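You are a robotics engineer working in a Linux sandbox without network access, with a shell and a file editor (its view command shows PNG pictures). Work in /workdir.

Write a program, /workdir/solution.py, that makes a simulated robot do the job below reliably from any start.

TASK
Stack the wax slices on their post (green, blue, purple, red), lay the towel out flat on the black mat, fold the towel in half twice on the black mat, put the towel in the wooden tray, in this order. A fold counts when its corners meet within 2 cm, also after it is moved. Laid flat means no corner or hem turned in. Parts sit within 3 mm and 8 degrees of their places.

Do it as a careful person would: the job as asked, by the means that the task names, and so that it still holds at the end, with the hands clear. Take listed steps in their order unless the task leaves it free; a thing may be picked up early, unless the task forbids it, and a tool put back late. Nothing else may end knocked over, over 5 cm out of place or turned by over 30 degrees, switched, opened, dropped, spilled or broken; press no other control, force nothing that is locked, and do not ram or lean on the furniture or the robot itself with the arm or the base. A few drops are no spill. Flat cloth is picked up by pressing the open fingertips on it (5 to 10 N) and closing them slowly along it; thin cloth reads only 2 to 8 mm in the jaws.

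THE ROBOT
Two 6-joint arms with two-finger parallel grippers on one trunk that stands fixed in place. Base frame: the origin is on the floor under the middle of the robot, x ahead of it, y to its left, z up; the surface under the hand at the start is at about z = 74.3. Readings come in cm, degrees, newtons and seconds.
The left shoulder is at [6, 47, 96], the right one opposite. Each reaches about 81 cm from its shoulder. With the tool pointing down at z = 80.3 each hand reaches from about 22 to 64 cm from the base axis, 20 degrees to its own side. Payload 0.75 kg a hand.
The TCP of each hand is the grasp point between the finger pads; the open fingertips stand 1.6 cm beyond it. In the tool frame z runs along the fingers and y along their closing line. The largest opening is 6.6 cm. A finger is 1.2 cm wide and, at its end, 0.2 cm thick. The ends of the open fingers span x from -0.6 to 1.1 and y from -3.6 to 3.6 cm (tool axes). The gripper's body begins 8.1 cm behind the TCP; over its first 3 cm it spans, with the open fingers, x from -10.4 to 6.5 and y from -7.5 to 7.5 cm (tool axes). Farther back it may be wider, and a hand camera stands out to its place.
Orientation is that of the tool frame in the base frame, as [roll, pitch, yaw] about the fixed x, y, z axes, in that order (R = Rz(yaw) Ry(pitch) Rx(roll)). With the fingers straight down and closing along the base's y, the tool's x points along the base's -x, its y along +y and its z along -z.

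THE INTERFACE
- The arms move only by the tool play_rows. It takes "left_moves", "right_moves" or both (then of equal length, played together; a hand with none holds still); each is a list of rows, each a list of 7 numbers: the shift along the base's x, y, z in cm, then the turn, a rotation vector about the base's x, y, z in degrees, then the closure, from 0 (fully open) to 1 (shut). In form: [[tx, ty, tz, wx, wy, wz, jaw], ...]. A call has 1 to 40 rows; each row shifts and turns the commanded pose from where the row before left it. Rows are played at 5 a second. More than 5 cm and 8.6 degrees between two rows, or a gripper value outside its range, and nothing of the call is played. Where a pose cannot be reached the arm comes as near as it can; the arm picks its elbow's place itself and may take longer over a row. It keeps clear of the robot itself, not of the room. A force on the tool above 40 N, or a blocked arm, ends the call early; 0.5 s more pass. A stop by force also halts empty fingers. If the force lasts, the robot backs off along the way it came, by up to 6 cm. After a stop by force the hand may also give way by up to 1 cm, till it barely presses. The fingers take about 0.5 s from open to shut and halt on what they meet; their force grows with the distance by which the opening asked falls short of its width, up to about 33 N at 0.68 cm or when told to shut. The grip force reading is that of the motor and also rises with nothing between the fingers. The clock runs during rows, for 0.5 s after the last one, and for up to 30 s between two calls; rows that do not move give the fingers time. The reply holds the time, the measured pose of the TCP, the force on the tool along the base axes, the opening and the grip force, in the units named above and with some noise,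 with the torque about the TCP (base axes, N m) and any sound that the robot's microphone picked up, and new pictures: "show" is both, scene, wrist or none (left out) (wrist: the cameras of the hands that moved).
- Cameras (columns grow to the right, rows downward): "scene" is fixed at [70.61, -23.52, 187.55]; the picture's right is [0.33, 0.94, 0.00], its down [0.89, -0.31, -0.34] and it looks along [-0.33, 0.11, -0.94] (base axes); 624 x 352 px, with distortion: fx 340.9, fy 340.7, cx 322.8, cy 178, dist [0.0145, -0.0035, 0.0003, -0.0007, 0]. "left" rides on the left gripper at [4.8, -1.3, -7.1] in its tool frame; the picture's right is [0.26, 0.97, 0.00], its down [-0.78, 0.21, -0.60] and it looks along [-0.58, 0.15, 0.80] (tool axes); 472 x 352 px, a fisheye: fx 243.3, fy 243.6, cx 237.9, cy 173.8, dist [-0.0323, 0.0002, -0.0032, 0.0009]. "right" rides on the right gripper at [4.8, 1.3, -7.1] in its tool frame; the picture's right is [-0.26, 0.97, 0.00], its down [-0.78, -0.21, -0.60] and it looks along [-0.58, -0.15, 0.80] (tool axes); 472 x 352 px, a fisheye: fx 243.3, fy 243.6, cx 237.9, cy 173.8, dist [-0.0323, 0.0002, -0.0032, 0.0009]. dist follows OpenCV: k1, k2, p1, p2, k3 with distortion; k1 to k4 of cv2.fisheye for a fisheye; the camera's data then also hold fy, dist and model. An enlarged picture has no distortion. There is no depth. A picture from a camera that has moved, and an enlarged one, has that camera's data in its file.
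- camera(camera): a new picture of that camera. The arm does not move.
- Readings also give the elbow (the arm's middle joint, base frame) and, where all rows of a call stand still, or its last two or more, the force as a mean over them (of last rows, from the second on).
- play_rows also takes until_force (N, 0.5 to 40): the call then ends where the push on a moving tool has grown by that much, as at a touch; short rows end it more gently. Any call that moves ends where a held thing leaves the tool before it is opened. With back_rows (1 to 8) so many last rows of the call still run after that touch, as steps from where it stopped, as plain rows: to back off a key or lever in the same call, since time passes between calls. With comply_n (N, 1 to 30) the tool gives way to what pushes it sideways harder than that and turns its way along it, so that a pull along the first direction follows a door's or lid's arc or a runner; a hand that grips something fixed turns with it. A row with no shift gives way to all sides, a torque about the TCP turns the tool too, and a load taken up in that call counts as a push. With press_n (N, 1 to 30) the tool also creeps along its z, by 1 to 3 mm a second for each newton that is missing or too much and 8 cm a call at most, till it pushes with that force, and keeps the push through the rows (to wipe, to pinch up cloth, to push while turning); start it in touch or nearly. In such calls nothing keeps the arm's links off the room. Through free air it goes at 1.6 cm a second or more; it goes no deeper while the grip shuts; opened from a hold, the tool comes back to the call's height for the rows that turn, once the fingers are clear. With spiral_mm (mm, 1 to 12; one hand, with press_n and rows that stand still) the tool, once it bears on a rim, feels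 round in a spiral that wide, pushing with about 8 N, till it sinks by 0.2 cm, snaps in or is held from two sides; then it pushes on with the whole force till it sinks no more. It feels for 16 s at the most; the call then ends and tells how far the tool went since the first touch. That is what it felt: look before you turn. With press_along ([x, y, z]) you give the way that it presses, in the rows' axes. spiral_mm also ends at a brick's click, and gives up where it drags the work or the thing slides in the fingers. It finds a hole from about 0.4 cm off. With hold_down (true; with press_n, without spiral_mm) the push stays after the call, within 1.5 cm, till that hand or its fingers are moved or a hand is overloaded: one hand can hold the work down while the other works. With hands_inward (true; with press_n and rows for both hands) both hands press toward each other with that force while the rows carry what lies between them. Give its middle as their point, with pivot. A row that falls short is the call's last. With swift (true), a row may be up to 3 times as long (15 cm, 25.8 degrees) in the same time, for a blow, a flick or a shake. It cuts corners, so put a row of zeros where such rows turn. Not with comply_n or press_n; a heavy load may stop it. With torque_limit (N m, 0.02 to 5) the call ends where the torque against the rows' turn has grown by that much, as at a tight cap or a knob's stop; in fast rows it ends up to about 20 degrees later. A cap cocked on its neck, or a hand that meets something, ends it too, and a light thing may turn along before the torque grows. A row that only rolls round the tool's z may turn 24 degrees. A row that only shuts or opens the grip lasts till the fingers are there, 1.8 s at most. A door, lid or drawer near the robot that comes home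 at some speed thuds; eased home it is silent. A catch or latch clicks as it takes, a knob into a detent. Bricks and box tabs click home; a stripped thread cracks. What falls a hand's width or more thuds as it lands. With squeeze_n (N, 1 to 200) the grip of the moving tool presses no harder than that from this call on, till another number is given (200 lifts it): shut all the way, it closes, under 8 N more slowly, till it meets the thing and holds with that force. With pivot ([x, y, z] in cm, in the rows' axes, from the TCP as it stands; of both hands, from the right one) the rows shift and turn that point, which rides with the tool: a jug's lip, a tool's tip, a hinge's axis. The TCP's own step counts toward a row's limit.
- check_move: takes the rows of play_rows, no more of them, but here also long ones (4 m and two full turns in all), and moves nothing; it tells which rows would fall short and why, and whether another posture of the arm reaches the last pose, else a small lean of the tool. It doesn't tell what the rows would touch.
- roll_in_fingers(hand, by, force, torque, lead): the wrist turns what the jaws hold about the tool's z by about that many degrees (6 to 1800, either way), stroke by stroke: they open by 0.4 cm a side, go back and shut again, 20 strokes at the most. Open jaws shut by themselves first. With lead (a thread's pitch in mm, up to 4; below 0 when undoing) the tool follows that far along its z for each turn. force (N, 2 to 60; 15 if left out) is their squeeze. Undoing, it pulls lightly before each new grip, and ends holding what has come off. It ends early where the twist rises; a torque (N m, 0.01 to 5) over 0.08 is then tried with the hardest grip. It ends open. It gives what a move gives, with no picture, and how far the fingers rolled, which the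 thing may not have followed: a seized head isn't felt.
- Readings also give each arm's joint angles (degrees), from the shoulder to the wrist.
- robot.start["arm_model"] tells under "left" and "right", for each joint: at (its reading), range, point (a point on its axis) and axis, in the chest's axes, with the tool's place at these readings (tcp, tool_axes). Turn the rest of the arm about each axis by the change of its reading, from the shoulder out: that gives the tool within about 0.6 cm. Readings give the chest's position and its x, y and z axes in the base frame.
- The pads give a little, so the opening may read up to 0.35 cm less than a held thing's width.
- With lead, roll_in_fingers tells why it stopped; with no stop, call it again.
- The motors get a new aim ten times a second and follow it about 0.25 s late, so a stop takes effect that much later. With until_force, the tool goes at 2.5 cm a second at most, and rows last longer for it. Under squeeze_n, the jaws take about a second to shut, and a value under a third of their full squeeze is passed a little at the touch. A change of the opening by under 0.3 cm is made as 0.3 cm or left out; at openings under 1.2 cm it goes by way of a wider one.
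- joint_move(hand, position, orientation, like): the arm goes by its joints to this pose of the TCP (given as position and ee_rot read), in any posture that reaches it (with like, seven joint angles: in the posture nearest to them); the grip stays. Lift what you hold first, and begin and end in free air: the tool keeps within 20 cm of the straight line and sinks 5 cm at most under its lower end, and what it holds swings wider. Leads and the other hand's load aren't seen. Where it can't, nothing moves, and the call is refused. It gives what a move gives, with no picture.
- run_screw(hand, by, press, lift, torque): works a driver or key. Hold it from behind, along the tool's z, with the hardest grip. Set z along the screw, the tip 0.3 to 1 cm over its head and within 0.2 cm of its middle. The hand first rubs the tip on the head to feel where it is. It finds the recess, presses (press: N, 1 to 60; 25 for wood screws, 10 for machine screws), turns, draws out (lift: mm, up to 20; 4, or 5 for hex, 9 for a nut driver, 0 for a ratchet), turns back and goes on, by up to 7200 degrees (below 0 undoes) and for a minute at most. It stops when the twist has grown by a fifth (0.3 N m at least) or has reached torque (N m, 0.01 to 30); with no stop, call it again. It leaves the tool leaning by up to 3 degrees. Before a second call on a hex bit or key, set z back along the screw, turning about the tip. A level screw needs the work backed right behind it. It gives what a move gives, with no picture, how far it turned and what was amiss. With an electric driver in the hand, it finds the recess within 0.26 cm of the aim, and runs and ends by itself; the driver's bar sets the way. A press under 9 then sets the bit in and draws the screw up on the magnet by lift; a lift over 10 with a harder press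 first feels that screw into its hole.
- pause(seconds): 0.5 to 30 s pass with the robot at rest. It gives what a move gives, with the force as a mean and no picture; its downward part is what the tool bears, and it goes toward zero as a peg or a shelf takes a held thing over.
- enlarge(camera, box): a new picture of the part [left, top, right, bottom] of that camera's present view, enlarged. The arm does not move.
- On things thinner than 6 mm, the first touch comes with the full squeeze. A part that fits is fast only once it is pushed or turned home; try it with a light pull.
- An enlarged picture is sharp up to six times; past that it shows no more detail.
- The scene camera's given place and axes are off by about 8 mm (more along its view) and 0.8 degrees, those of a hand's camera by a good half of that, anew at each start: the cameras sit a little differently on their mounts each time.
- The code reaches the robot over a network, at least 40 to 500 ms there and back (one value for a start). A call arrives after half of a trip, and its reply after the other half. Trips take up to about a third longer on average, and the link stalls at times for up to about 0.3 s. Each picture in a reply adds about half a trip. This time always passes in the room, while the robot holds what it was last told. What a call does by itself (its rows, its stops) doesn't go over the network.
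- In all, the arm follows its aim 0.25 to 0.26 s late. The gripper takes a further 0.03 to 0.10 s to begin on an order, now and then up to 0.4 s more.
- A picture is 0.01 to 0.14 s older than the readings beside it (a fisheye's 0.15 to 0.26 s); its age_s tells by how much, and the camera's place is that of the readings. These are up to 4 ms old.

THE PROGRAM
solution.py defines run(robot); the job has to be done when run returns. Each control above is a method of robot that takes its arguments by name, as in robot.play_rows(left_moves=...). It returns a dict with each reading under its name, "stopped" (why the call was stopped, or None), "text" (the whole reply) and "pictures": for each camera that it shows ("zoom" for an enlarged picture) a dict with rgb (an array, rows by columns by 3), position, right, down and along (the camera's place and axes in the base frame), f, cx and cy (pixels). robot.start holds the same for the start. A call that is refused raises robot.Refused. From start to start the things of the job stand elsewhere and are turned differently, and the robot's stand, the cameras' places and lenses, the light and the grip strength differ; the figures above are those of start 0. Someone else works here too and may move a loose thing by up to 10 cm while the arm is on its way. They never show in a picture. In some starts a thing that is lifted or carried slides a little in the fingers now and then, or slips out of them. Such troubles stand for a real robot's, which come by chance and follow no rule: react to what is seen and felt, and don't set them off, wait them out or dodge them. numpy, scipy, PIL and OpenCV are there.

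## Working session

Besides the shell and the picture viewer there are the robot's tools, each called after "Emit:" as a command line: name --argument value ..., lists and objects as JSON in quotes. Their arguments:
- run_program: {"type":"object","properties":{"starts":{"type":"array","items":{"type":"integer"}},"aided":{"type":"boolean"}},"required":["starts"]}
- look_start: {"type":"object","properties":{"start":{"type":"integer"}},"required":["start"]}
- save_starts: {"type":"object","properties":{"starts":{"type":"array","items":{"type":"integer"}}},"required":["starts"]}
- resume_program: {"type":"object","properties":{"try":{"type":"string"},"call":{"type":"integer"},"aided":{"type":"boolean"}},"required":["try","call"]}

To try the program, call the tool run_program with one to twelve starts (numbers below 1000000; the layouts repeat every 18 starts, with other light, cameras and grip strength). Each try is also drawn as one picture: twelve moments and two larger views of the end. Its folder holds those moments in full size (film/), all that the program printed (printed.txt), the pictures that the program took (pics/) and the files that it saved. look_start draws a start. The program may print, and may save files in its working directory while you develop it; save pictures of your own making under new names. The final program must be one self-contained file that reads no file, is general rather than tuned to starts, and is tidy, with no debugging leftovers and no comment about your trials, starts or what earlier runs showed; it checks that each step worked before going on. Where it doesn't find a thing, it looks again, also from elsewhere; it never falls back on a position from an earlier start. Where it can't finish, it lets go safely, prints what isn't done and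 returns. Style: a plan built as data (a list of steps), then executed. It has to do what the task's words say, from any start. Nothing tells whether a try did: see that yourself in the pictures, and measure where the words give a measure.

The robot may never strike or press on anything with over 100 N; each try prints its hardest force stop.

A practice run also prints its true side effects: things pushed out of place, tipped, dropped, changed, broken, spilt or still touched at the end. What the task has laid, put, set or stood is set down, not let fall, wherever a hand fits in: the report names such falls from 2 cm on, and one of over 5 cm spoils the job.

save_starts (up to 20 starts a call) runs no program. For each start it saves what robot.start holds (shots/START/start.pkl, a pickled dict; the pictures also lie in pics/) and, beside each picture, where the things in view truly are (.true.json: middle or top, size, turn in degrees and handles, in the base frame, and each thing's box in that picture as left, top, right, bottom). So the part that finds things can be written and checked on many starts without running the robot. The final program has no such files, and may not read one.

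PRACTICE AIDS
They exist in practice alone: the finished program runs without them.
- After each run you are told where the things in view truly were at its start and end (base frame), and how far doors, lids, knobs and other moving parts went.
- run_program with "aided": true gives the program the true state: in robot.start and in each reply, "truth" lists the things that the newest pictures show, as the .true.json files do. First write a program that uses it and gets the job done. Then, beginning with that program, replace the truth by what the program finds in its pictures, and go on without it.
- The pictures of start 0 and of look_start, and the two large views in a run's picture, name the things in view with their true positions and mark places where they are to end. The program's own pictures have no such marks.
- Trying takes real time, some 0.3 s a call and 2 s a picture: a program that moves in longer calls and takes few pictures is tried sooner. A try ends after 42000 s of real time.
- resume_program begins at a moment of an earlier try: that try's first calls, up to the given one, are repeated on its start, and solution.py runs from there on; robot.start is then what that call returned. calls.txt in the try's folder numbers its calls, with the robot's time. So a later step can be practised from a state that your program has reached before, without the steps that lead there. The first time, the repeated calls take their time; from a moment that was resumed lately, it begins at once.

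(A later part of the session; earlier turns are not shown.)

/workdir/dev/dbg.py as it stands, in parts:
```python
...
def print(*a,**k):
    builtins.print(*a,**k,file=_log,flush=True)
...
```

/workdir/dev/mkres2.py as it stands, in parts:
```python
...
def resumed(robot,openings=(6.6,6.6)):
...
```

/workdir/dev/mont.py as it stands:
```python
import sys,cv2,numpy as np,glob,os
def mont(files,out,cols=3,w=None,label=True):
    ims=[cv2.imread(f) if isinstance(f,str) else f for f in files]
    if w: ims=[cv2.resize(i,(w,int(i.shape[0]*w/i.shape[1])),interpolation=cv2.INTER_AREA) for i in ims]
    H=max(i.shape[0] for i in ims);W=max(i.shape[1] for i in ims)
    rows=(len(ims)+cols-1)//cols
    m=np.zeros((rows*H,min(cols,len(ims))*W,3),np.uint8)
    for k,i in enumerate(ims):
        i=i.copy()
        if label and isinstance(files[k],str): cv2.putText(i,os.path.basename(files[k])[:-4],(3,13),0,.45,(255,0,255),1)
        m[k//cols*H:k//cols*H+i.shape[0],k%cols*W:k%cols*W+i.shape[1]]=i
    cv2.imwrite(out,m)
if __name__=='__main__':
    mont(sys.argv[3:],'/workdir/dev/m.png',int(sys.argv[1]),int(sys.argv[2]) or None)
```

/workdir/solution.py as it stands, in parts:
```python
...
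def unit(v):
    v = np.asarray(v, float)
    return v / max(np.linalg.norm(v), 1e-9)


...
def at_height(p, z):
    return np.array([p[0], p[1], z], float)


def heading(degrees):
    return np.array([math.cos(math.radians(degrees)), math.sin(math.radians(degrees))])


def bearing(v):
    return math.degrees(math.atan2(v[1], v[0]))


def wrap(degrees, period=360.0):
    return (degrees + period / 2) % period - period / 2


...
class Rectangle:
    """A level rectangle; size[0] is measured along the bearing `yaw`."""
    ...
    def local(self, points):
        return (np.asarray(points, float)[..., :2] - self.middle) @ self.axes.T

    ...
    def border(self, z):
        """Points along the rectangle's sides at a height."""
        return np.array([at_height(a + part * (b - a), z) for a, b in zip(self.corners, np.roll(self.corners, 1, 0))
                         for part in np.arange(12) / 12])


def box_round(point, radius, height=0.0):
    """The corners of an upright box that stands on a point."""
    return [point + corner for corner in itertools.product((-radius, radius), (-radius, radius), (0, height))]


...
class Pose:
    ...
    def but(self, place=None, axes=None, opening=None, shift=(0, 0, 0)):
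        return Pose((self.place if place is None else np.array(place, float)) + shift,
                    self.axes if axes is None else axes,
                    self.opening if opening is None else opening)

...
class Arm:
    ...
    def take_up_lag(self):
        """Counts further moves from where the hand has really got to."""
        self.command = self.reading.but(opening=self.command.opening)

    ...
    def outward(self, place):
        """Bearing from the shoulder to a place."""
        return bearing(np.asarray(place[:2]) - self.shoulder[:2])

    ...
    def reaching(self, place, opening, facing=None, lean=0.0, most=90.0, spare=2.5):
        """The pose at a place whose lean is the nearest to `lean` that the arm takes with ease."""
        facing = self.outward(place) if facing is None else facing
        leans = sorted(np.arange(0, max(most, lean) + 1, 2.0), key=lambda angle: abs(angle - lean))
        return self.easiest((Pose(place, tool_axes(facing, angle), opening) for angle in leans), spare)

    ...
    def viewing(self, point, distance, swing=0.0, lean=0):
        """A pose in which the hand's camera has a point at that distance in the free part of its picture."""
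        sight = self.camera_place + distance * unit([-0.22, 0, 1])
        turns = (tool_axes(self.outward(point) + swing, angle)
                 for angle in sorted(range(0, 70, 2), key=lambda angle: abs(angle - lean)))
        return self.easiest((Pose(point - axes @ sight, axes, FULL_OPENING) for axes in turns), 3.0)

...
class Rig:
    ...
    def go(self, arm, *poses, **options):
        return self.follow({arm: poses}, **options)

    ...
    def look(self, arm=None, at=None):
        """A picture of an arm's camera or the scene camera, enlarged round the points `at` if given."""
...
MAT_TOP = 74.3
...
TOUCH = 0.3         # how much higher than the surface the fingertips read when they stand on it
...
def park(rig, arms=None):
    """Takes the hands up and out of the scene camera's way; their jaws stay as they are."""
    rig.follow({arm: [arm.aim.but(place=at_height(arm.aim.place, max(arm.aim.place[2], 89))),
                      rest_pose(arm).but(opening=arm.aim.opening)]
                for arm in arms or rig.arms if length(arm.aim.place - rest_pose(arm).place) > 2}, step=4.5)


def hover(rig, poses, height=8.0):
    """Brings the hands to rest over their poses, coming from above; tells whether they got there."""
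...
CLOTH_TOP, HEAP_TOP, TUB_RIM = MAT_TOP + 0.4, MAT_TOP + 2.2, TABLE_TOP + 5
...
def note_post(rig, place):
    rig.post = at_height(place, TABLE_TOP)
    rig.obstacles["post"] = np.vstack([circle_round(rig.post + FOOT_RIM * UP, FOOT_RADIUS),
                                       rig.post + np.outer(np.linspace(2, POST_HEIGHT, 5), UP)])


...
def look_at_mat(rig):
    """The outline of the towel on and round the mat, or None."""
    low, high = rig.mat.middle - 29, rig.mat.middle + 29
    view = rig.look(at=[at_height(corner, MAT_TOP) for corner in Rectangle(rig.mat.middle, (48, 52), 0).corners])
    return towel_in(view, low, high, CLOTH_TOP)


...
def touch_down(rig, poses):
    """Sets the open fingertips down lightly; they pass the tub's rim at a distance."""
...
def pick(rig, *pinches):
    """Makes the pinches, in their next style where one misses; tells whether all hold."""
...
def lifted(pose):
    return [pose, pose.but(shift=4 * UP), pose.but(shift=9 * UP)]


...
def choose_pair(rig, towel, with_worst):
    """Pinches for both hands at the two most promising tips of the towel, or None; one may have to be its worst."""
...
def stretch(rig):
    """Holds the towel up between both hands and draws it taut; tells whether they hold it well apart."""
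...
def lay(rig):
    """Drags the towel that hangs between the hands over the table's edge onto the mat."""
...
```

```bash
cd /workdir/dev; cat t_seq.py; sed -n 380,470p ../runs/029_start135/calls.txt | awk '{printf "%s %s %s | ", $1,$2,$4}'; echo; ls ../runs/029_start135/pics/*.png | wc -l; ls ../runs/029_start135/pics/*.png | xargs -n1 basename | sort -n | sed -n 150,260p | tr '\n' ' '
```

```text
from t_rb import *
n,lo,hi=sys.argv[1],int(sys.argv[2]),int(sys.argv[3])
run=glob.glob(f'/workdir/runs/*_start{n}')[-1]; rig=calibrated(run); files=[]
for f in pics(run):
    k=int(os.path.basename(f).split('_')[0])
    if lo<=k<=hi and 'zoom' in f:
        p=pic(f)
        if p['position'][2]>170:
            v=View(p).moved(rig.scene_error); top=TopView(v,rig.mat.middle-25,rig.mat.middle+25,CLOTH_TOP,.2)
            cv2.imwrite(f'/tmp/{k}.png',np.uint8(np.clip(top.rgb,0,255))[...,::-1]); files.append(f'/tmp/{k}.png')
print(len(files)); os.system('python3 mont.py 7 220 '+' '.join(files[:42]))
380 630.1 play_rows | 381 632.4 play_rows | 382 636.0 play_rows | 383 636.1 enlarge | 384 642.2 play_rows | 385 642.3 camera | 386 642.5 camera | 387 644.4 play_rows | 388 645.5 play_rows | 389 647.5 play_rows | 390 648.8 play_rows | 391 654.2 play_rows | 392 657.5 play_rows | 393 662.6 play_rows | 394 664.3 play_rows | 395 665.3 play_rows | 396 666.9 play_rows | 397 669.2 play_rows | 398 672.9 play_rows | 399 673.0 enlarge | 400 679.5 play_rows | 401 679.6 camera | 402 679.8 camera | 403 681.5 play_rows | 404 682.5 play_rows | 405 684.5 play_rows | 406 685.8 play_rows | 407 689.8 play_rows | 408 692.5 play_rows | 409 697.4 play_rows | 410 699.1 play_rows | 411 700.1 play_rows | 412 701.7 play_rows | 413 704.0 play_rows | 414 707.6 play_rows | 415 707.7 enlarge | 416 712.1 play_rows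 | 417 712.2 camera | 418 712.4 camera | 419 714.1 play_rows | 420 715.1 play_rows | 421 717.1 play_rows | 422 718.3 play_rows | 423 722.4 play_rows | 424 724.8 play_rows | 425 729.9 play_rows | 426 731.6 play_rows | 427 732.6 play_rows | 428 734.2 play_rows | 429 736.5 play_rows | 430 740.1 play_rows | 431 740.2 enlarge | 432 744.2 play_rows | 433 744.4 camera | 434 744.7 camera | 435 746.4 play_rows | 436 747.4 play_rows | 437 749.5 play_rows | 438 750.7 play_rows | 439 754.8 play_rows | 440 757.3 play_rows | 441 762.3 play_rows | 442 764.0 play_rows | 443 765.0 play_rows | 444 766.6 play_rows | 445 768.9 play_rows | 446 772.5 play_rows | 447 772.6 enlarge | 448 777.0 play_rows | 449 777.1 camera | 450 777.3 camera | 451 779.0 play_rows | 452 780.2 play_rows | 453 782.3 play_rows | 454 783.5 play_rows | 455 787.7 play_rows | 456 790.0 play_rows | 457 795.1 play_rows | 458 796.8 play_rows | 459 797.9 play_rows | 460 799.5 play_rows | 461 801.8 play_rows | 462 805.4 play_rows | 463 805.5 enlarge | 464 810.2 play_rows | 465 810.3 camera | 466 810.5 camera | 467 812.2 play_rows | 468 813.4 play_rows | 469 815.5 play_rows | 470 816.7 play_rows | 
923
481_right.png 495_zoom.png 497_left.png 498_right.png 512_zoom.png 514_left.png 515_right.png 528_zoom.png 529_scene.png 531_right.png 538_zoom.png 539_scene.png 541_right.png 548_zoom.png 549_scene.png 551_right.png 558_zoom.png 559_scene.png 561_right.png 568_zoom.png 570_left.png 585_zoom.png 586_scene.png 588_right.png 595_zoom.png 597_left.png 611_zoom.png 612_scene.png 614_left.png 621_zoom.png 623_right.png 638_zoom.png 640_left.png 641_right.png 654_zoom.png 656_left.png 657_right.png 671_zoom.png 673_left.png 674_right.png 687_zoom.png 689_left.png 690_right.png 705_zoom.png 707_left.png 708_right.png 721_zoom.png 723_left.png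 724_right.png 738_zoom.png 739_scene.png 741_right.png 748_zoom.png 749_scene.png 751_right.png 758_zoom.png 759_scene.png 761_right.png 768_zoom.png 770_left.png 784_zoom.png 786_left.png 787_right.png 797_zoom.png 798_scene.png 800_right.png 807_zoom.png 809_left.png 822_zoom.png 824_left.png 825_right.png 840_zoom.png 842_left.png 843_right.png 856_zoom.png 858_left.png 859_right.png 873_zoom.png 875_left.png 876_right.png 890_zoom.png 892_left.png 893_right.png 906_zoom.png 908_left.png 909_right.png 923_zoom.png 924_scene.png 926_right.png 933_zoom.png 934_scene.png 936_right.png 943_zoom.png 945_left.png 959_zoom.png 961_left.png 962_right.png 976_zoom.png 978_left.png 979_right.png 992_zoom.png 994_left.png 995_right.png 1004_zoom.png 1005_scene.png 1007_right.png 1014_zoom.png 1015_scene.png 1017_right.png 1024_zoom.png 1025_scene.png 
```

```bash
cd /workdir/dev; P=../runs/029_start135/pics; python3 - <<'E'
import cv2,glob,os
P='/workdir/runs/029_start135/pics'
fs=sorted(glob.glob(P+'/*_right.png')+glob.glob(P+'/*_left.png'),key=lambda f:int(os.path.basename(f).split('_')[0]))
fs=[f for f in fs if 420<int(os.path.basename(f).split('_')[0])<730]
print([os.path.basename(f) for f in fs])
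out=[]
for f in fs[:30]:
    im=cv2.imread(f)[60:300,110:370]; g='/tmp/'+os.path.basename(f); cv2.imwrite(g,im); out.append(g)
os.system('python3 mont.py 6 260 '+' '.join(out))
E
```

```text
['429_left.png', '430_right.png', '447_left.png', '448_right.png', '463_left.png', '464_right.png', '480_left.png', '481_right.png', '497_left.png', '498_right.png', '514_left.png', '515_right.png', '531_right.png', '541_right.png', '551_right.png', '561_right.png', '570_left.png', '588_right.png', '597_left.png', '614_left.png', '623_right.png', '640_left.png', '641_right.png', '656_left.png', '657_right.png', '673_left.png', '674_right.png', '689_left.png', '690_right.png', '707_left.png', '708_right.png', '723_left.png', '724_right.png']
```

View /workdir/dev/m.png

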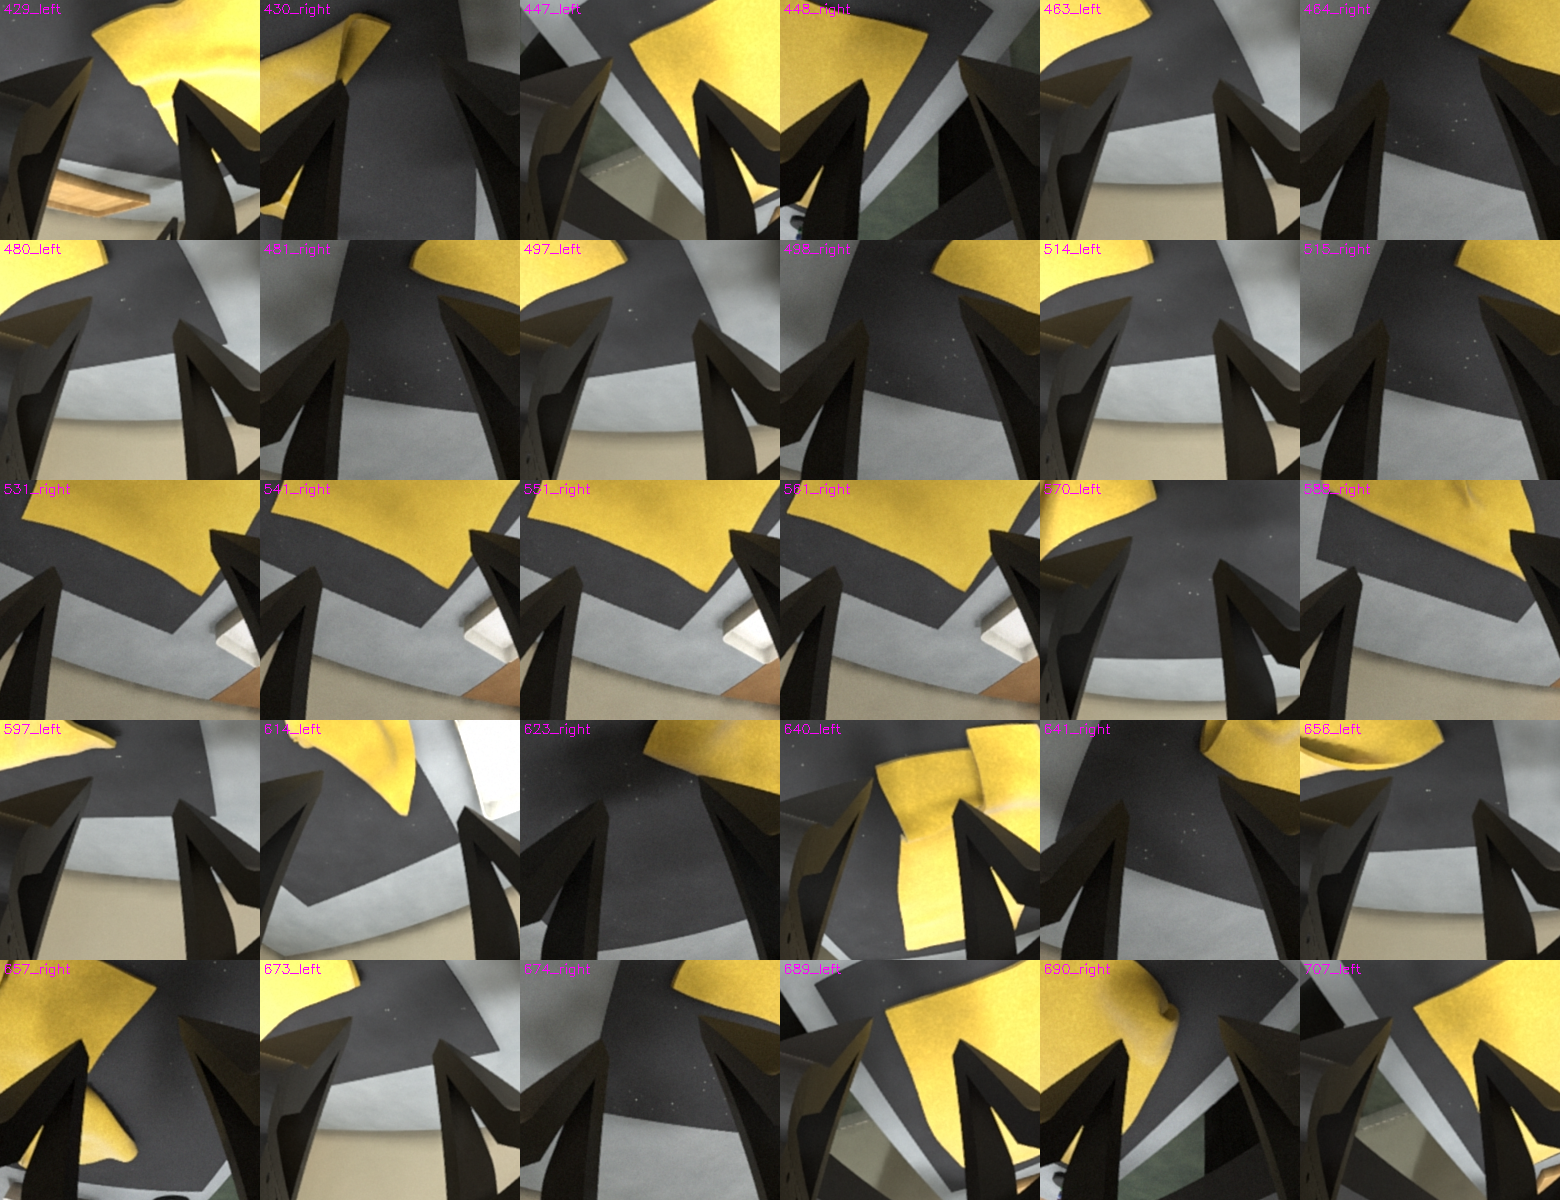

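```bash
cd /workdir/dev; python3 -W ignore t_seq.py 135 360 800
```

```text
135 True mat [48.69 -9.81] 0.1 
 left cam [ 0.15 -0.25 -0.79] joints [ 0.64 -0.28 -0.23 -0.24  2.26 -1.5 ] 
 right cam [-0.2  -0.22  0.16] joints [ 0.21 -0.31 -0.15 -0.24 -0.36 -1.56]
32
```

View /workdir/dev/m.png

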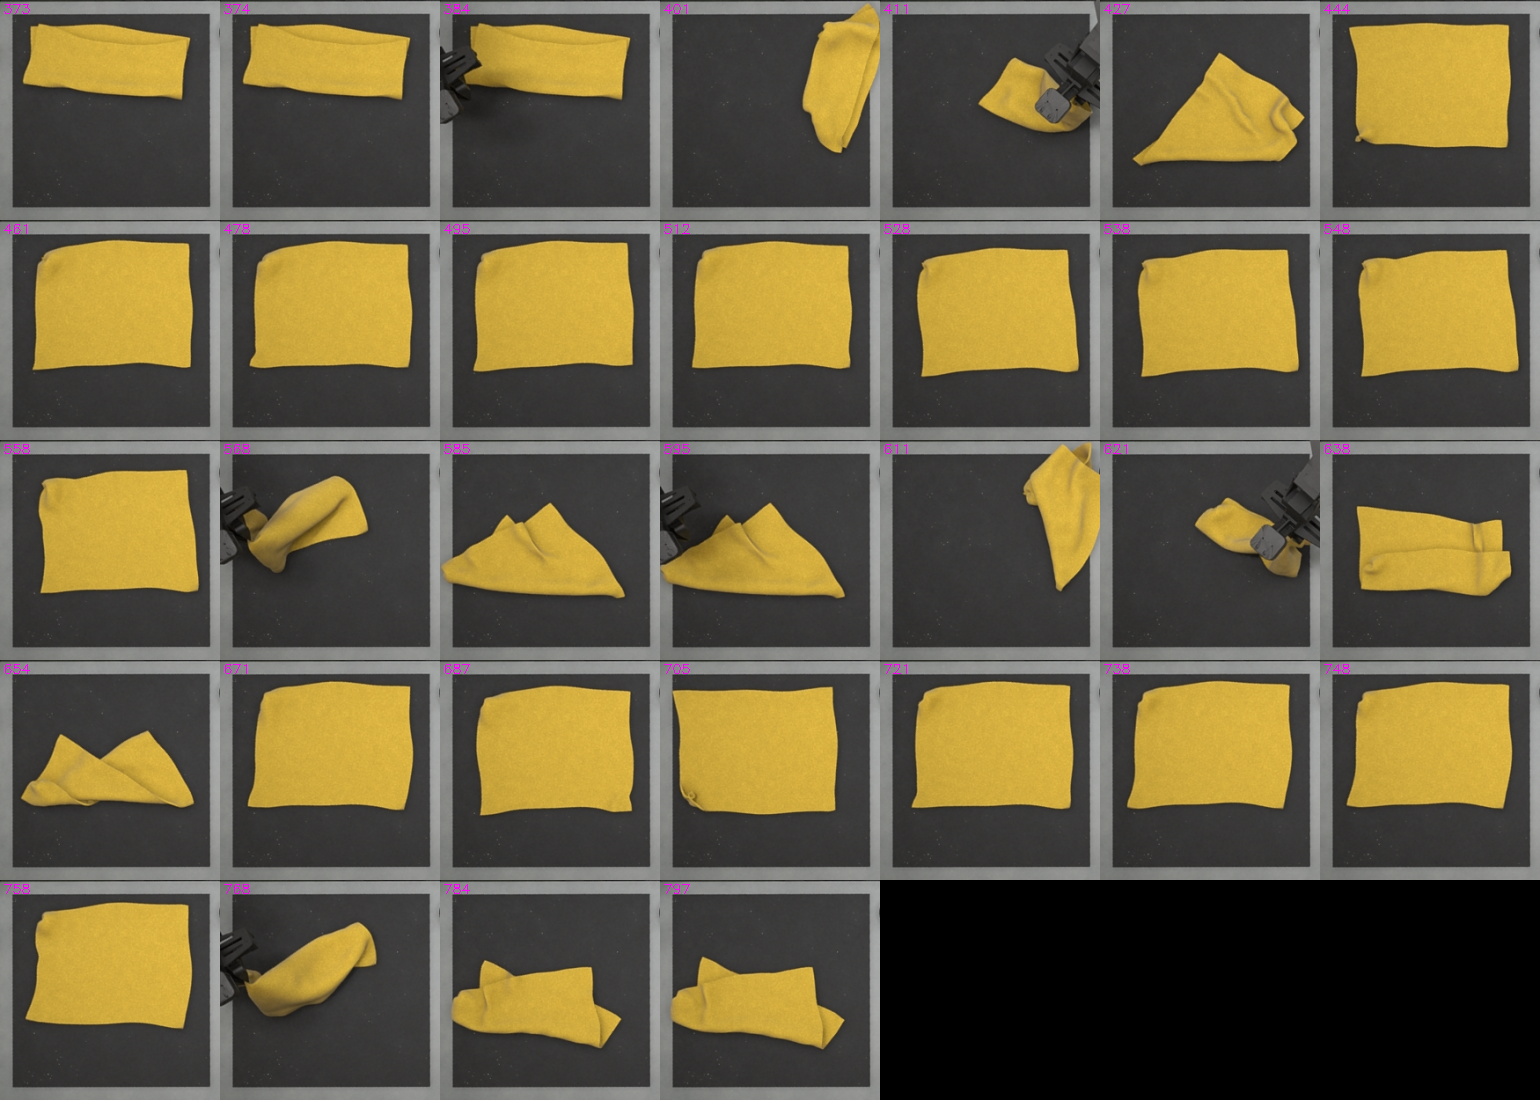

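```bash
cd /workdir/dev; python3 -W ignore mkres2.py 029_start135; cat > x0.py <<'E'

def worst_corner(rig):
    park(rig)
    towel = look_at_mat(rig)
    box = towel.box
    far = max(box.corners, key=lambda c: np.linalg.norm(towel.points - c, axis=1).min())
    inward = unit(np.sign(box.local(box.middle) - box.local(far)) @ box.axes)
    tip = min(towel.points, key=lambda p: p @ inward)
    print("WORST", far, tip, inward, round(towel.area), [(c.place.round(1).tolist(), c.square) for c in towel.corners])
    return tip, inward

def closeup(rig, arm, tip, inward, shifts=((3, 0),)):
    pose = arm.viewing(at_height(tip + inward, CLOTH_TOP), 17, wrap(bearing(inward) - arm.outward(tip), 180))
    for s in shifts:
        p = pose.but(shift=pose.axes[:, :2] @ s)
        rig.go(arm, p, p, p)
        rig.look(arm, at=box_round(at_height(tip + 2 * inward, CLOTH_TOP), 4.5, 1.5))

def spread(rig, arm, spot, way, press, slide=0.0, to=6.6):
    facing = min((bearing(way) + 90, bearing(way) - 90), key=lambda f: abs(wrap(f - arm.outward(spot))))
    pose = arm.reaching(at_height(spot, MAT_TOP + TOUCH + 0.6), 0, facing, most=30)
    hover(rig, {arm: pose}, 4)
    touch_down(rig, {arm: pose})
    start = arm.aim
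    rig.go(arm, start, start, start, *[start.but(opening=o, shift=at_height(slide * o / 2 * way, 0)) for o in (*np.linspace(1.3, to, 9), to)],
           press_n=press, press_along=[0, 0, -1])
    print("SPREAD", arm.pose.place, arm.reading.opening, arm.force, rig.reply["stopped"])
    arm.take_up_lag()
    rig.go(arm, *lifted(arm.aim), step=2)
E
cat > x1.py <<'E'

def run(robot):
    rig = resumed(robot)
    arm = rig.right
    tip, inward = worst_corner(rig)
    closeup(rig, arm, tip, inward, ((3, 0), (9, 4), (9, -4)))
    spread(rig, arm, tip + 2.5 * inward, inward, 10)
    closeup(rig, arm, tip, inward)
    tip, inward = worst_corner(rig)
    spread(rig, arm, tip + 1.5 * inward, heading(bearing(inward) + 90), 12)
    closeup(rig, arm, tip, inward)
    worst_corner(rig)
E
cd /workdir; cat src/*.py dev/res.py dev/x0.py dev/x1.py > solution.py; python3 -m py_compile solution.py
```

```text
135 True mat [48.69 -9.81] 0.1 
 left cam [ 0.15 -0.25 -0.79] joints [ 0.64 -0.28 -0.23 -0.24  2.26 -1.5 ] 
 right cam [-0.2  -0.22  0.16] joints [ 0.21 -0.31 -0.15 -0.24 -0.36 -1.56]
```

Emit:
resume_program --try "029_start135" --call 399

```text
start 135: the program crashed; ended at 683 s after 8 calls; force stops 0; side effects: none; picture: runs/032_start135/film.png
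truly, at the start (base frame, cm): stepped ring post middle [30.8, 18.9, 78.7], turned -132.0 degrees; wax ring slice middle [38.1, 30.1, 74.6], turned -156.0 degrees; wax ring slice middle [30.9, 28.8, 74.6], turned 58.0 degrees; wax ring slice middle [34.5, 39.4, 74.6], turned 14.0 degrees; wax ring slice middle [27.7, 34.8, 74.6], turned 117.0 degrees; towel middle [55.3, 30.0, 76.0], its own corners [[49.2, 40.8, 78.3], [46.4, 24.2, 79.6], [62.8, 19.4, 78.2], [65.8, 38.1, 74.7]], 38% lying open; black mat top [48.5, -10.0, 74.3], turned -90.0 degrees; wooden tray top [46.7, -50.5, 74.5], turned -104.0 degrees; washing tub middle [55.5, 30.0, 76.5], turned -98.0 degrees; red tape gun middle [44.9, 73.5, 76.9], turned 10.0 degrees
truly, at the end (base frame, cm): stepped ring post middle [31.0, 18.5, 78.7], turned -132.0 degrees; wax ring slice middle [31.0, 18.5, 76.1], turned 178.0 degrees; wax ring slice middle [31.0, 18.5, 77.9], turned 26.0 degrees; wax ring slice middle [31.0, 18.5, 79.7], turned -21.0 degrees; wax ring slice middle [31.0, 18.5, 81.5], turned 87.0 degrees; towel middle [43.0, -9.8, 74.6], its own corners [[29.8, -28.4, 74.6], [55.4, -26.9, 74.6], [56.9, 7.3, 75.1], [29.3, 7.7, 74.6]], 98% lying open; black mat top [48.5, -10.0, 74.3], turned -90.0 degrees; wooden tray top [46.7, -50.5, 74.5], turned -104.0 degrees; wooden tray middle [46.7, -50.5, 75.2], turned -104.0 degrees; red tape gun middle [44.9, 73.5, 76.9], turned 10.0 degrees; white carton right bottom flap middle [35.2, 96.6, 74.4], turned to -0.0 degrees (shut 90.0, open 0.0)
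truly, parts that move: white carton right bottom flap turns from 90 (shut) to 0 (open) degrees: -0 at the start, -0 to -0 on the way, -0 at the end; white carton right wall turns from 90 (shut) to 0 (open) degrees: 2 at the start, 2 to 2 on the way, 2 at the end; white carton back bottom flap turns from 90 (shut) to 0 (open) degrees: 0 at the start, 0 to 0 on the way, 0 at the end
WORST [ 56.85 -28.41] [ 55.14 -26.02] [-0.7   0.71] 952 [([30.2, -28.0], True), ([55.1, -26.0], False), ([57.3, 7.6], True), ([29.3, 8.1], True)]
Traceback (most recent call last):
  File "solution.py", line 1811, in run
    spread(rig, arm, tip + 2.5 * inward, inward, 10)
    ~~~~~~^^^^^^^^^^^^^^^^^^^^^^^^^^^^^^^^^^^^^^^^^^
  File "solution.py", line 1798, in spread
    touch_down(rig, {arm: pose})
    ~~~~~~~~~~^^^^^^^^^^^^^^^^^^
  File "solution.py", line 1228, in touch_down
    rig.follow({arm: [above(pose), *[pose.but(shift=1.8 * UP)] * 2] for arm, pose in poses.items()}, step=2.5)
                      ~~~~~^^^^^^
  File "solution.py", line 1225, in above
    away = at_height(min((pose.place - rig.tub_rim)[:, :2], key=length), 0)
                          ~~~~~~~~~~~^~~~~~~~~~~~~
TypeError: unsupported operand type(s) for -: 'float' and 'NoneType'
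```

```bash
cd /workdir/dev; R=$(ls -d ../runs/*_start135 | tail -1); ls $R/pics/*.png; python3 mont.py 4 400 $(ls $R/pics/*zoom.png | tail -12)
```

```text
../runs/032_start135/pics/448_zoom.png
../runs/032_start135/pics/449_zoom.png
../runs/032_start135/pics/451_zoom.png
../runs/032_start135/pics/453_zoom.png
../runs/032_start135/pics/456_zoom.png
```

View /workdir/dev/m.png

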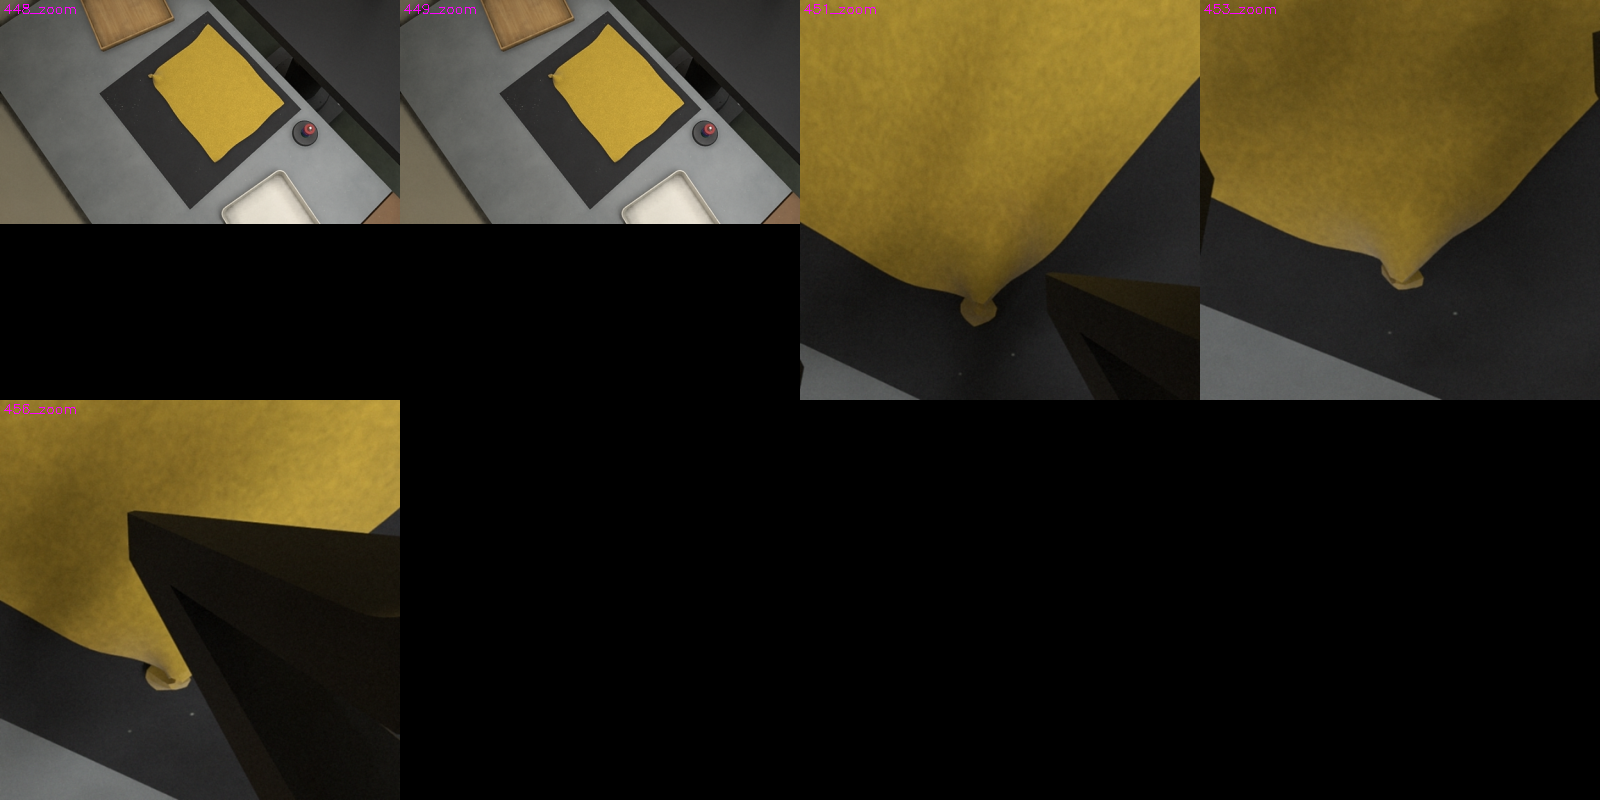

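```bash
cd /workdir/dev; cat > x1.py <<'E'

def run(robot):
    rig = resumed(robot)
    rig.tub_rim = Rectangle((55.5, 30), (24, 24), -8).border(TUB_RIM); note_post(rig, (31, 18.5))
    arm = rig.right
    tip, inward = worst_corner(rig)
    across = heading(bearing(inward) + 90)
    for depth, press in ((3.0, 10), (2.0, 15), (3.0, 20)):
        spread(rig, arm, tip + depth * inward, across, press)
        closeup(rig, arm, tip, inward, ((5, 0),))
        tip, inward = worst_corner(rig)
E
cd /workdir; cat src/*.py dev/res.py dev/x0.py dev/x1.py > solution.py; python3 -m py_compile solution.py
cat > dev/v.sh <<'E'
cd /workdir/dev; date; R=$(ls -d ../runs/*_start$1 | tail -1); python3 mont.py ${2:-4} ${3:-400} $(ls $R/pics/*zoom.png | tail -${4:-12})
E
```

```text
(no output)
```

Emit:
resume_program --try "029_start135" --call 399

```text
start 135: the program ran to its end; ended at 719 s after 28 calls; force stops 0; side effects: none; picture: runs/033_start135/film.png
truly, at the start (base frame, cm): stepped ring post middle [30.8, 18.9, 78.7], turned -132.0 degrees; wax ring slice middle [38.1, 30.1, 74.6], turned -156.0 degrees; wax ring slice middle [30.9, 28.8, 74.6], turned 58.0 degrees; wax ring slice middle [34.5, 39.4, 74.6], turned 14.0 degrees; wax ring slice middle [27.7, 34.8, 74.6], turned 117.0 degrees; towel middle [55.3, 30.0, 76.0], its own corners [[49.2, 40.8, 78.3], [46.4, 24.2, 79.6], [62.8, 19.4, 78.2], [65.8, 38.1, 74.7]], 38% lying open; black mat top [48.5, -10.0, 74.3], turned -90.0 degrees; wooden tray top [46.7, -50.5, 74.5], turned -104.0 degrees; washing tub middle [55.5, 30.0, 76.5], turned -98.0 degrees; red tape gun middle [44.9, 73.5, 76.9], turned 10.0 degrees
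truly, at the end (base frame, cm): stepped ring post middle [31.0, 18.5, 78.7], turned -132.0 degrees; wax ring slice middle [31.0, 18.5, 76.1], turned 178.0 degrees; wax ring slice middle [31.0, 18.5, 77.9], turned 26.0 degrees; wax ring slice middle [31.0, 18.5, 79.7], turned -21.0 degrees; wax ring slice middle [31.0, 18.5, 81.5], turned 87.0 degrees; towel middle [42.5, -10.4, 74.7], its own corners [[29.8, -28.4, 74.6], [52.1, -28.3, 76.3], [57.3, 5.5, 74.9], [29.3, 7.7, 74.6]], 95% lying open; black mat top [48.5, -10.0, 74.3], turned -90.0 degrees; wooden tray top [46.7, -50.5, 74.5], turned -104.0 degrees; wooden tray middle [46.7, -50.5, 75.2], turned -104.0 degrees; red tape gun middle [44.9, 73.5, 76.9], turned 10.0 degrees
WORST [ 56.85 -28.42] [ 55.32 -25.91] [-0.7   0.71] 952 [([30.0, -27.9], True), ([55.3, -25.9], False), ([57.3, 7.6], True), ([29.2, 8.1], True)]
SPREAD [ 53.77 -23.08  75.05] 6.56 [ 1.4  2.3 12.3] None
WORST [ 56.87 -28.4 ] [ 54.22 -26.21] [-0.7   0.71] 956 [([30.1, -27.9], True), ([54.3, -26.1], False), ([57.3, 7.6], True), ([29.2, 8.1], True)]
SPREAD [ 53.72 -23.94  75.06] 6.56 [ 6.5  4.1 16.1] None
WORST [ 56.66 -28.67] [ 53.5  -27.09] [-0.69  0.72] 952 [([29.9, -28.5], True), ([47.8, -28.2], False), ([53.3, -27.0], False), ([57.4, 7.1], True), ([29.2, 8.0], True)]
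SPREAD [ 53.16 -23.29  75.14] 6.47 [ 3.3  4.4 22.7] None
WORST [ 56.53 -28.9 ] [ 51.88 -28.26] [-0.69  0.73] 926 [([30.0, -27.8], True), ([45.5, -27.2], False), ([46.0, -28.5], True), ([51.6, -28.2], False), ([57.6, 5.8], True), ([29.2, 8.0], True)]
```

```bash
bash /workdir/dev/v.sh 135 4 400 7
```

```text
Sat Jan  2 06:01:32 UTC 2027
```

View /workdir/dev/m.png

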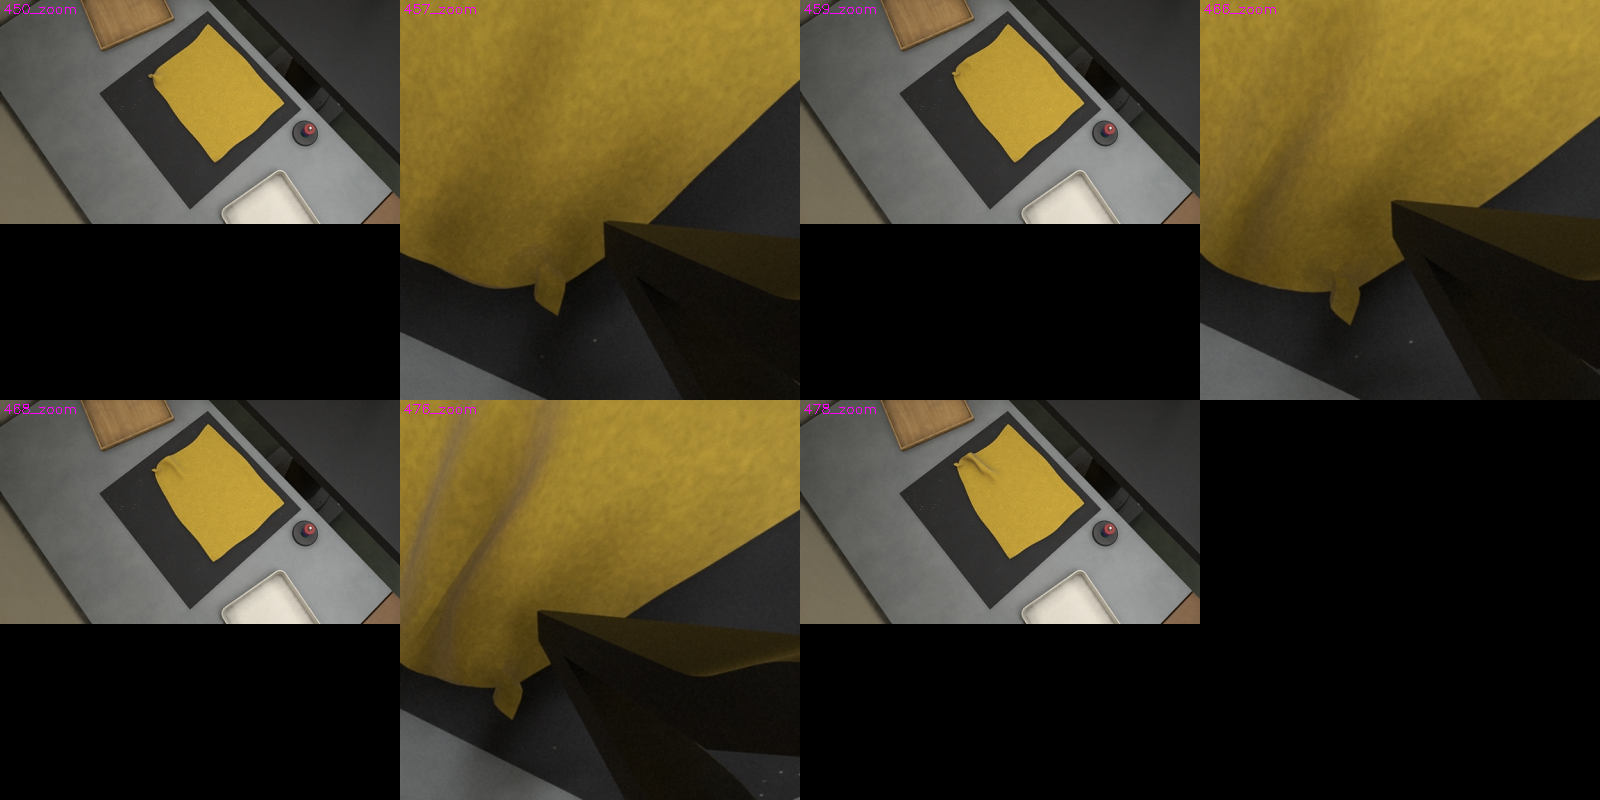

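```bash
cd /workdir/dev; cat > x1.py <<'E'

def run(robot):
    rig = resumed(robot)
    rig.tub_rim = Rectangle((55.5, 30), (24, 24), -8).border(TUB_RIM); note_post(rig, (31, 18.5))
    arm = rig.right
    rig.towel = look_at_mat(rig)
    pick(rig, *choose_pair(rig, rig.towel, False))
    if stretch(rig): lay(rig)
    tip, inward = worst_corner(rig)
    closeup(rig, arm, tip, inward, ((8, 0),))
    for depth, press, turn_ in ((1.0, 12, 90), (2.0, 15, 90), (1.5, 20, 0)):
        spread(rig, arm, tip + depth * inward, heading(bearing(inward) + turn_), press)
        closeup(rig, arm, tip, inward, ((8, 0),))
        tip, inward = worst_corner(rig)
E
cd /workdir; cat src/*.py dev/res.py dev/x0.py dev/x1.py > solution.py; python3 -m py_compile solution.py
```

```text
(no output)
```

Emit:
resume_program --try "029_start135" --call 399

```text
start 135: the program ran to its end; ended at 763 s after 52 calls; force stops 1, the hardest at 43 N; side effects: none; picture: runs/034_start135/film.png
truly, at the start (base frame, cm): stepped ring post middle [30.8, 18.9, 78.7], turned -132.0 degrees; wax ring slice middle [38.1, 30.1, 74.6], turned -156.0 degrees; wax ring slice middle [30.9, 28.8, 74.6], turned 58.0 degrees; wax ring slice middle [34.5, 39.4, 74.6], turned 14.0 degrees; wax ring slice middle [27.7, 34.8, 74.6], turned 117.0 degrees; towel middle [55.3, 30.0, 76.0], its own corners [[49.2, 40.8, 78.3], [46.4, 24.2, 79.6], [62.8, 19.4, 78.2], [65.8, 38.1, 74.7]], 38% lying open; black mat top [48.5, -10.0, 74.3], turned -90.0 degrees; wooden tray top [46.7, -50.5, 74.5], turned -104.0 degrees; washing tub middle [55.5, 30.0, 76.5], turned -98.0 degrees; red tape gun middle [44.9, 73.5, 76.9], turned 10.0 degrees
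truly, at the end (base frame, cm): stepped ring post middle [31.0, 18.5, 78.7], turned -132.0 degrees; wax ring slice middle [31.0, 18.5, 76.1], turned 178.0 degrees; wax ring slice middle [31.0, 18.5, 77.9], turned 26.0 degrees; wax ring slice middle [31.0, 18.5, 79.7], turned -21.0 degrees; wax ring slice middle [31.0, 18.5, 81.5], turned 87.0 degrees; towel middle [42.2, -10.3, 74.6], its own corners [[55.2, -27.7, 75.1], [29.4, -27.5, 76.8], [28.8, 5.9, 74.8], [56.2, 7.2, 75.8]], 96% lying open; black mat top [48.5, -10.0, 74.3], turned -90.0 degrees; wooden tray top [46.7, -50.5, 74.5], turned -104.0 degrees; wooden tray middle [46.7, -50.5, 75.2], turned -104.0 degrees
CORRECT left [29.24  8.06] [29.03  7.99]
CORRECT right [ 30.01 -27.89] [ 29.63 -28.22]
HOLD 0 left [ 1.92 -1.94] [ 0.8 -0.6] 0.26
HOLD 0 right [1.54 2.11] [0.71 0.71] 0.0
CORRECT right [ 29.63 -28.22] [ 29.53 -27.69]
HOLD 1 right [2.15 2.82] [0.71 0.71] 0.2
PULL 31.76886860602763 35.7046298889009
TAUT 35.7046298889009
WORST [ 28.84 -26.35] [ 32.75 -24.2 ] [0.7  0.71] 952 [([57.9, -25.9], True), ([56.8, 8.5], True), ([29.5, 8.8], True)]
SPREAD [ 33.43 -22.83  74.84] 6.45 [-3.7 -0.2 13.6] None
WORST [ 28.84 -26.62] [ 31.31 -23.53] [0.7  0.71] 960 [([31.3, -23.5], False), ([57.8, -25.8], True), ([56.7, 8.6], True), ([29.5, 8.8], True)]
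SPREAD [ 31.76 -20.86  74.84] 6.42 [-8.8  3.  14.2] None
WORST [ 29.   -26.75] [ 31.68 -26.17] [0.7  0.71] 959 [([31.9, -26.0], False), ([57.9, -25.8], True), ([56.8, 8.4], True), ([29.4, 8.6], True)]
SPREAD [ 34.52 -23.26  75.09] 6.31 [ 6.7  5.8 23.5] None
WORST [28.84  8.59] [29.26  6.2 ] [ 0.71 -0.71] 932 [([29.6, -27.8], True), ([55.4, -27.7], True), ([56.1, 7.3], True), ([28.7, 6.3], True)]
```

```bash
bash /workdir/dev/v.sh 135 4 400 8
```

```text
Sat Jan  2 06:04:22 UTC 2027
```

View /workdir/dev/m.png

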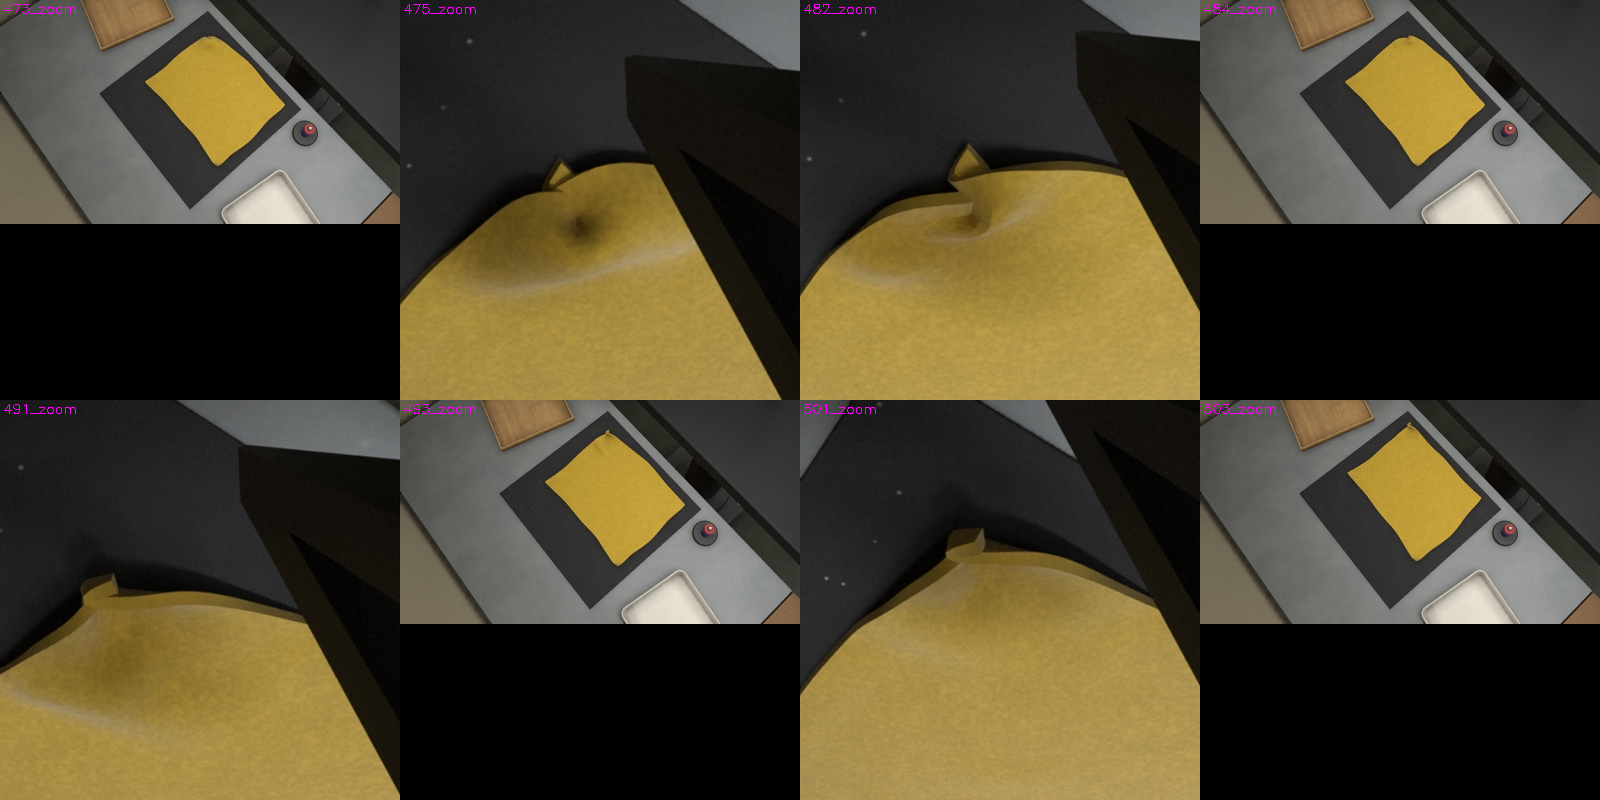

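```bash
cd /workdir/dev; P=../runs/029_start135/pics; ls $P/*.png | xargs -n1 basename | sort -n | awk -F_ '$1>368 && $1<446' | tr '\n' ' '; sed -n 322,372p ../runs/029_start135/calls.txt | awk '{printf "%s %s %s | ", $1,$2,$4}'; python3 mont.py 3 520 $(ls $P/*.png | awk -F/ '{split($NF,a,"_"); if (a[1]>373 && a[1]<416) print}')
```

```text
369_zoom.png 370_zoom.png 373_zoom.png 374_zoom.png 375_scene.png 377_right.png 384_zoom.png 387_left.png 401_zoom.png 402_scene.png 404_left.png 411_zoom.png 413_right.png 427_zoom.png 429_left.png 430_right.png 444_zoom.png 322 511.7 enlarge | 323 512.0 enlarge | 324 513.6 play_rows | 325 513.7 enlarge | 326 514.0 enlarge | 327 515.6 play_rows | 328 515.7 enlarge | 329 516.0 enlarge | 330 519.6 play_rows | 331 520.7 play_rows | 332 520.8 enlarge | 333 521.0 enlarge | 334 521.2 camera | 335 523.9 play_rows | 336 524.0 camera | 337 526.1 play_rows | 338 527.5 play_rows | 339 528.8 play_rows | 340 535.6 play_rows | 341 537.3 play_rows | 342 545.4 play_rows | 343 545.5 enlarge | 344 549.9 play_rows | 345 550.0 camera | 346 551.7 play_rows | 347 552.7 play_rows | 348 554.7 play_rows | 349 556.0 play_rows | 350 561.4 play_rows | 351 564.1 play_rows | 352 569.1 play_rows | 353 570.8 play_rows | 354 571.8 play_rows | 355 573.5 play_rows | 356 575.9 play_rows | 357 579.6 play_rows | 358 579.7 enlarge | 359 579.8 camera | 360 583.5 play_rows | 361 583.6 camera | 362 585.8 play_rows | 363 587.4 play_rows | 364 588.4 play_rows | 365 591.4 play_rows | 366 593.2 play_rows | 367 601.6 play_rows | 368 601.7 enlarge | 369 605.0 play_rows | 370 605.2 camera | 371 606.9 play_rows | 372 607.9 play_rows | 
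```

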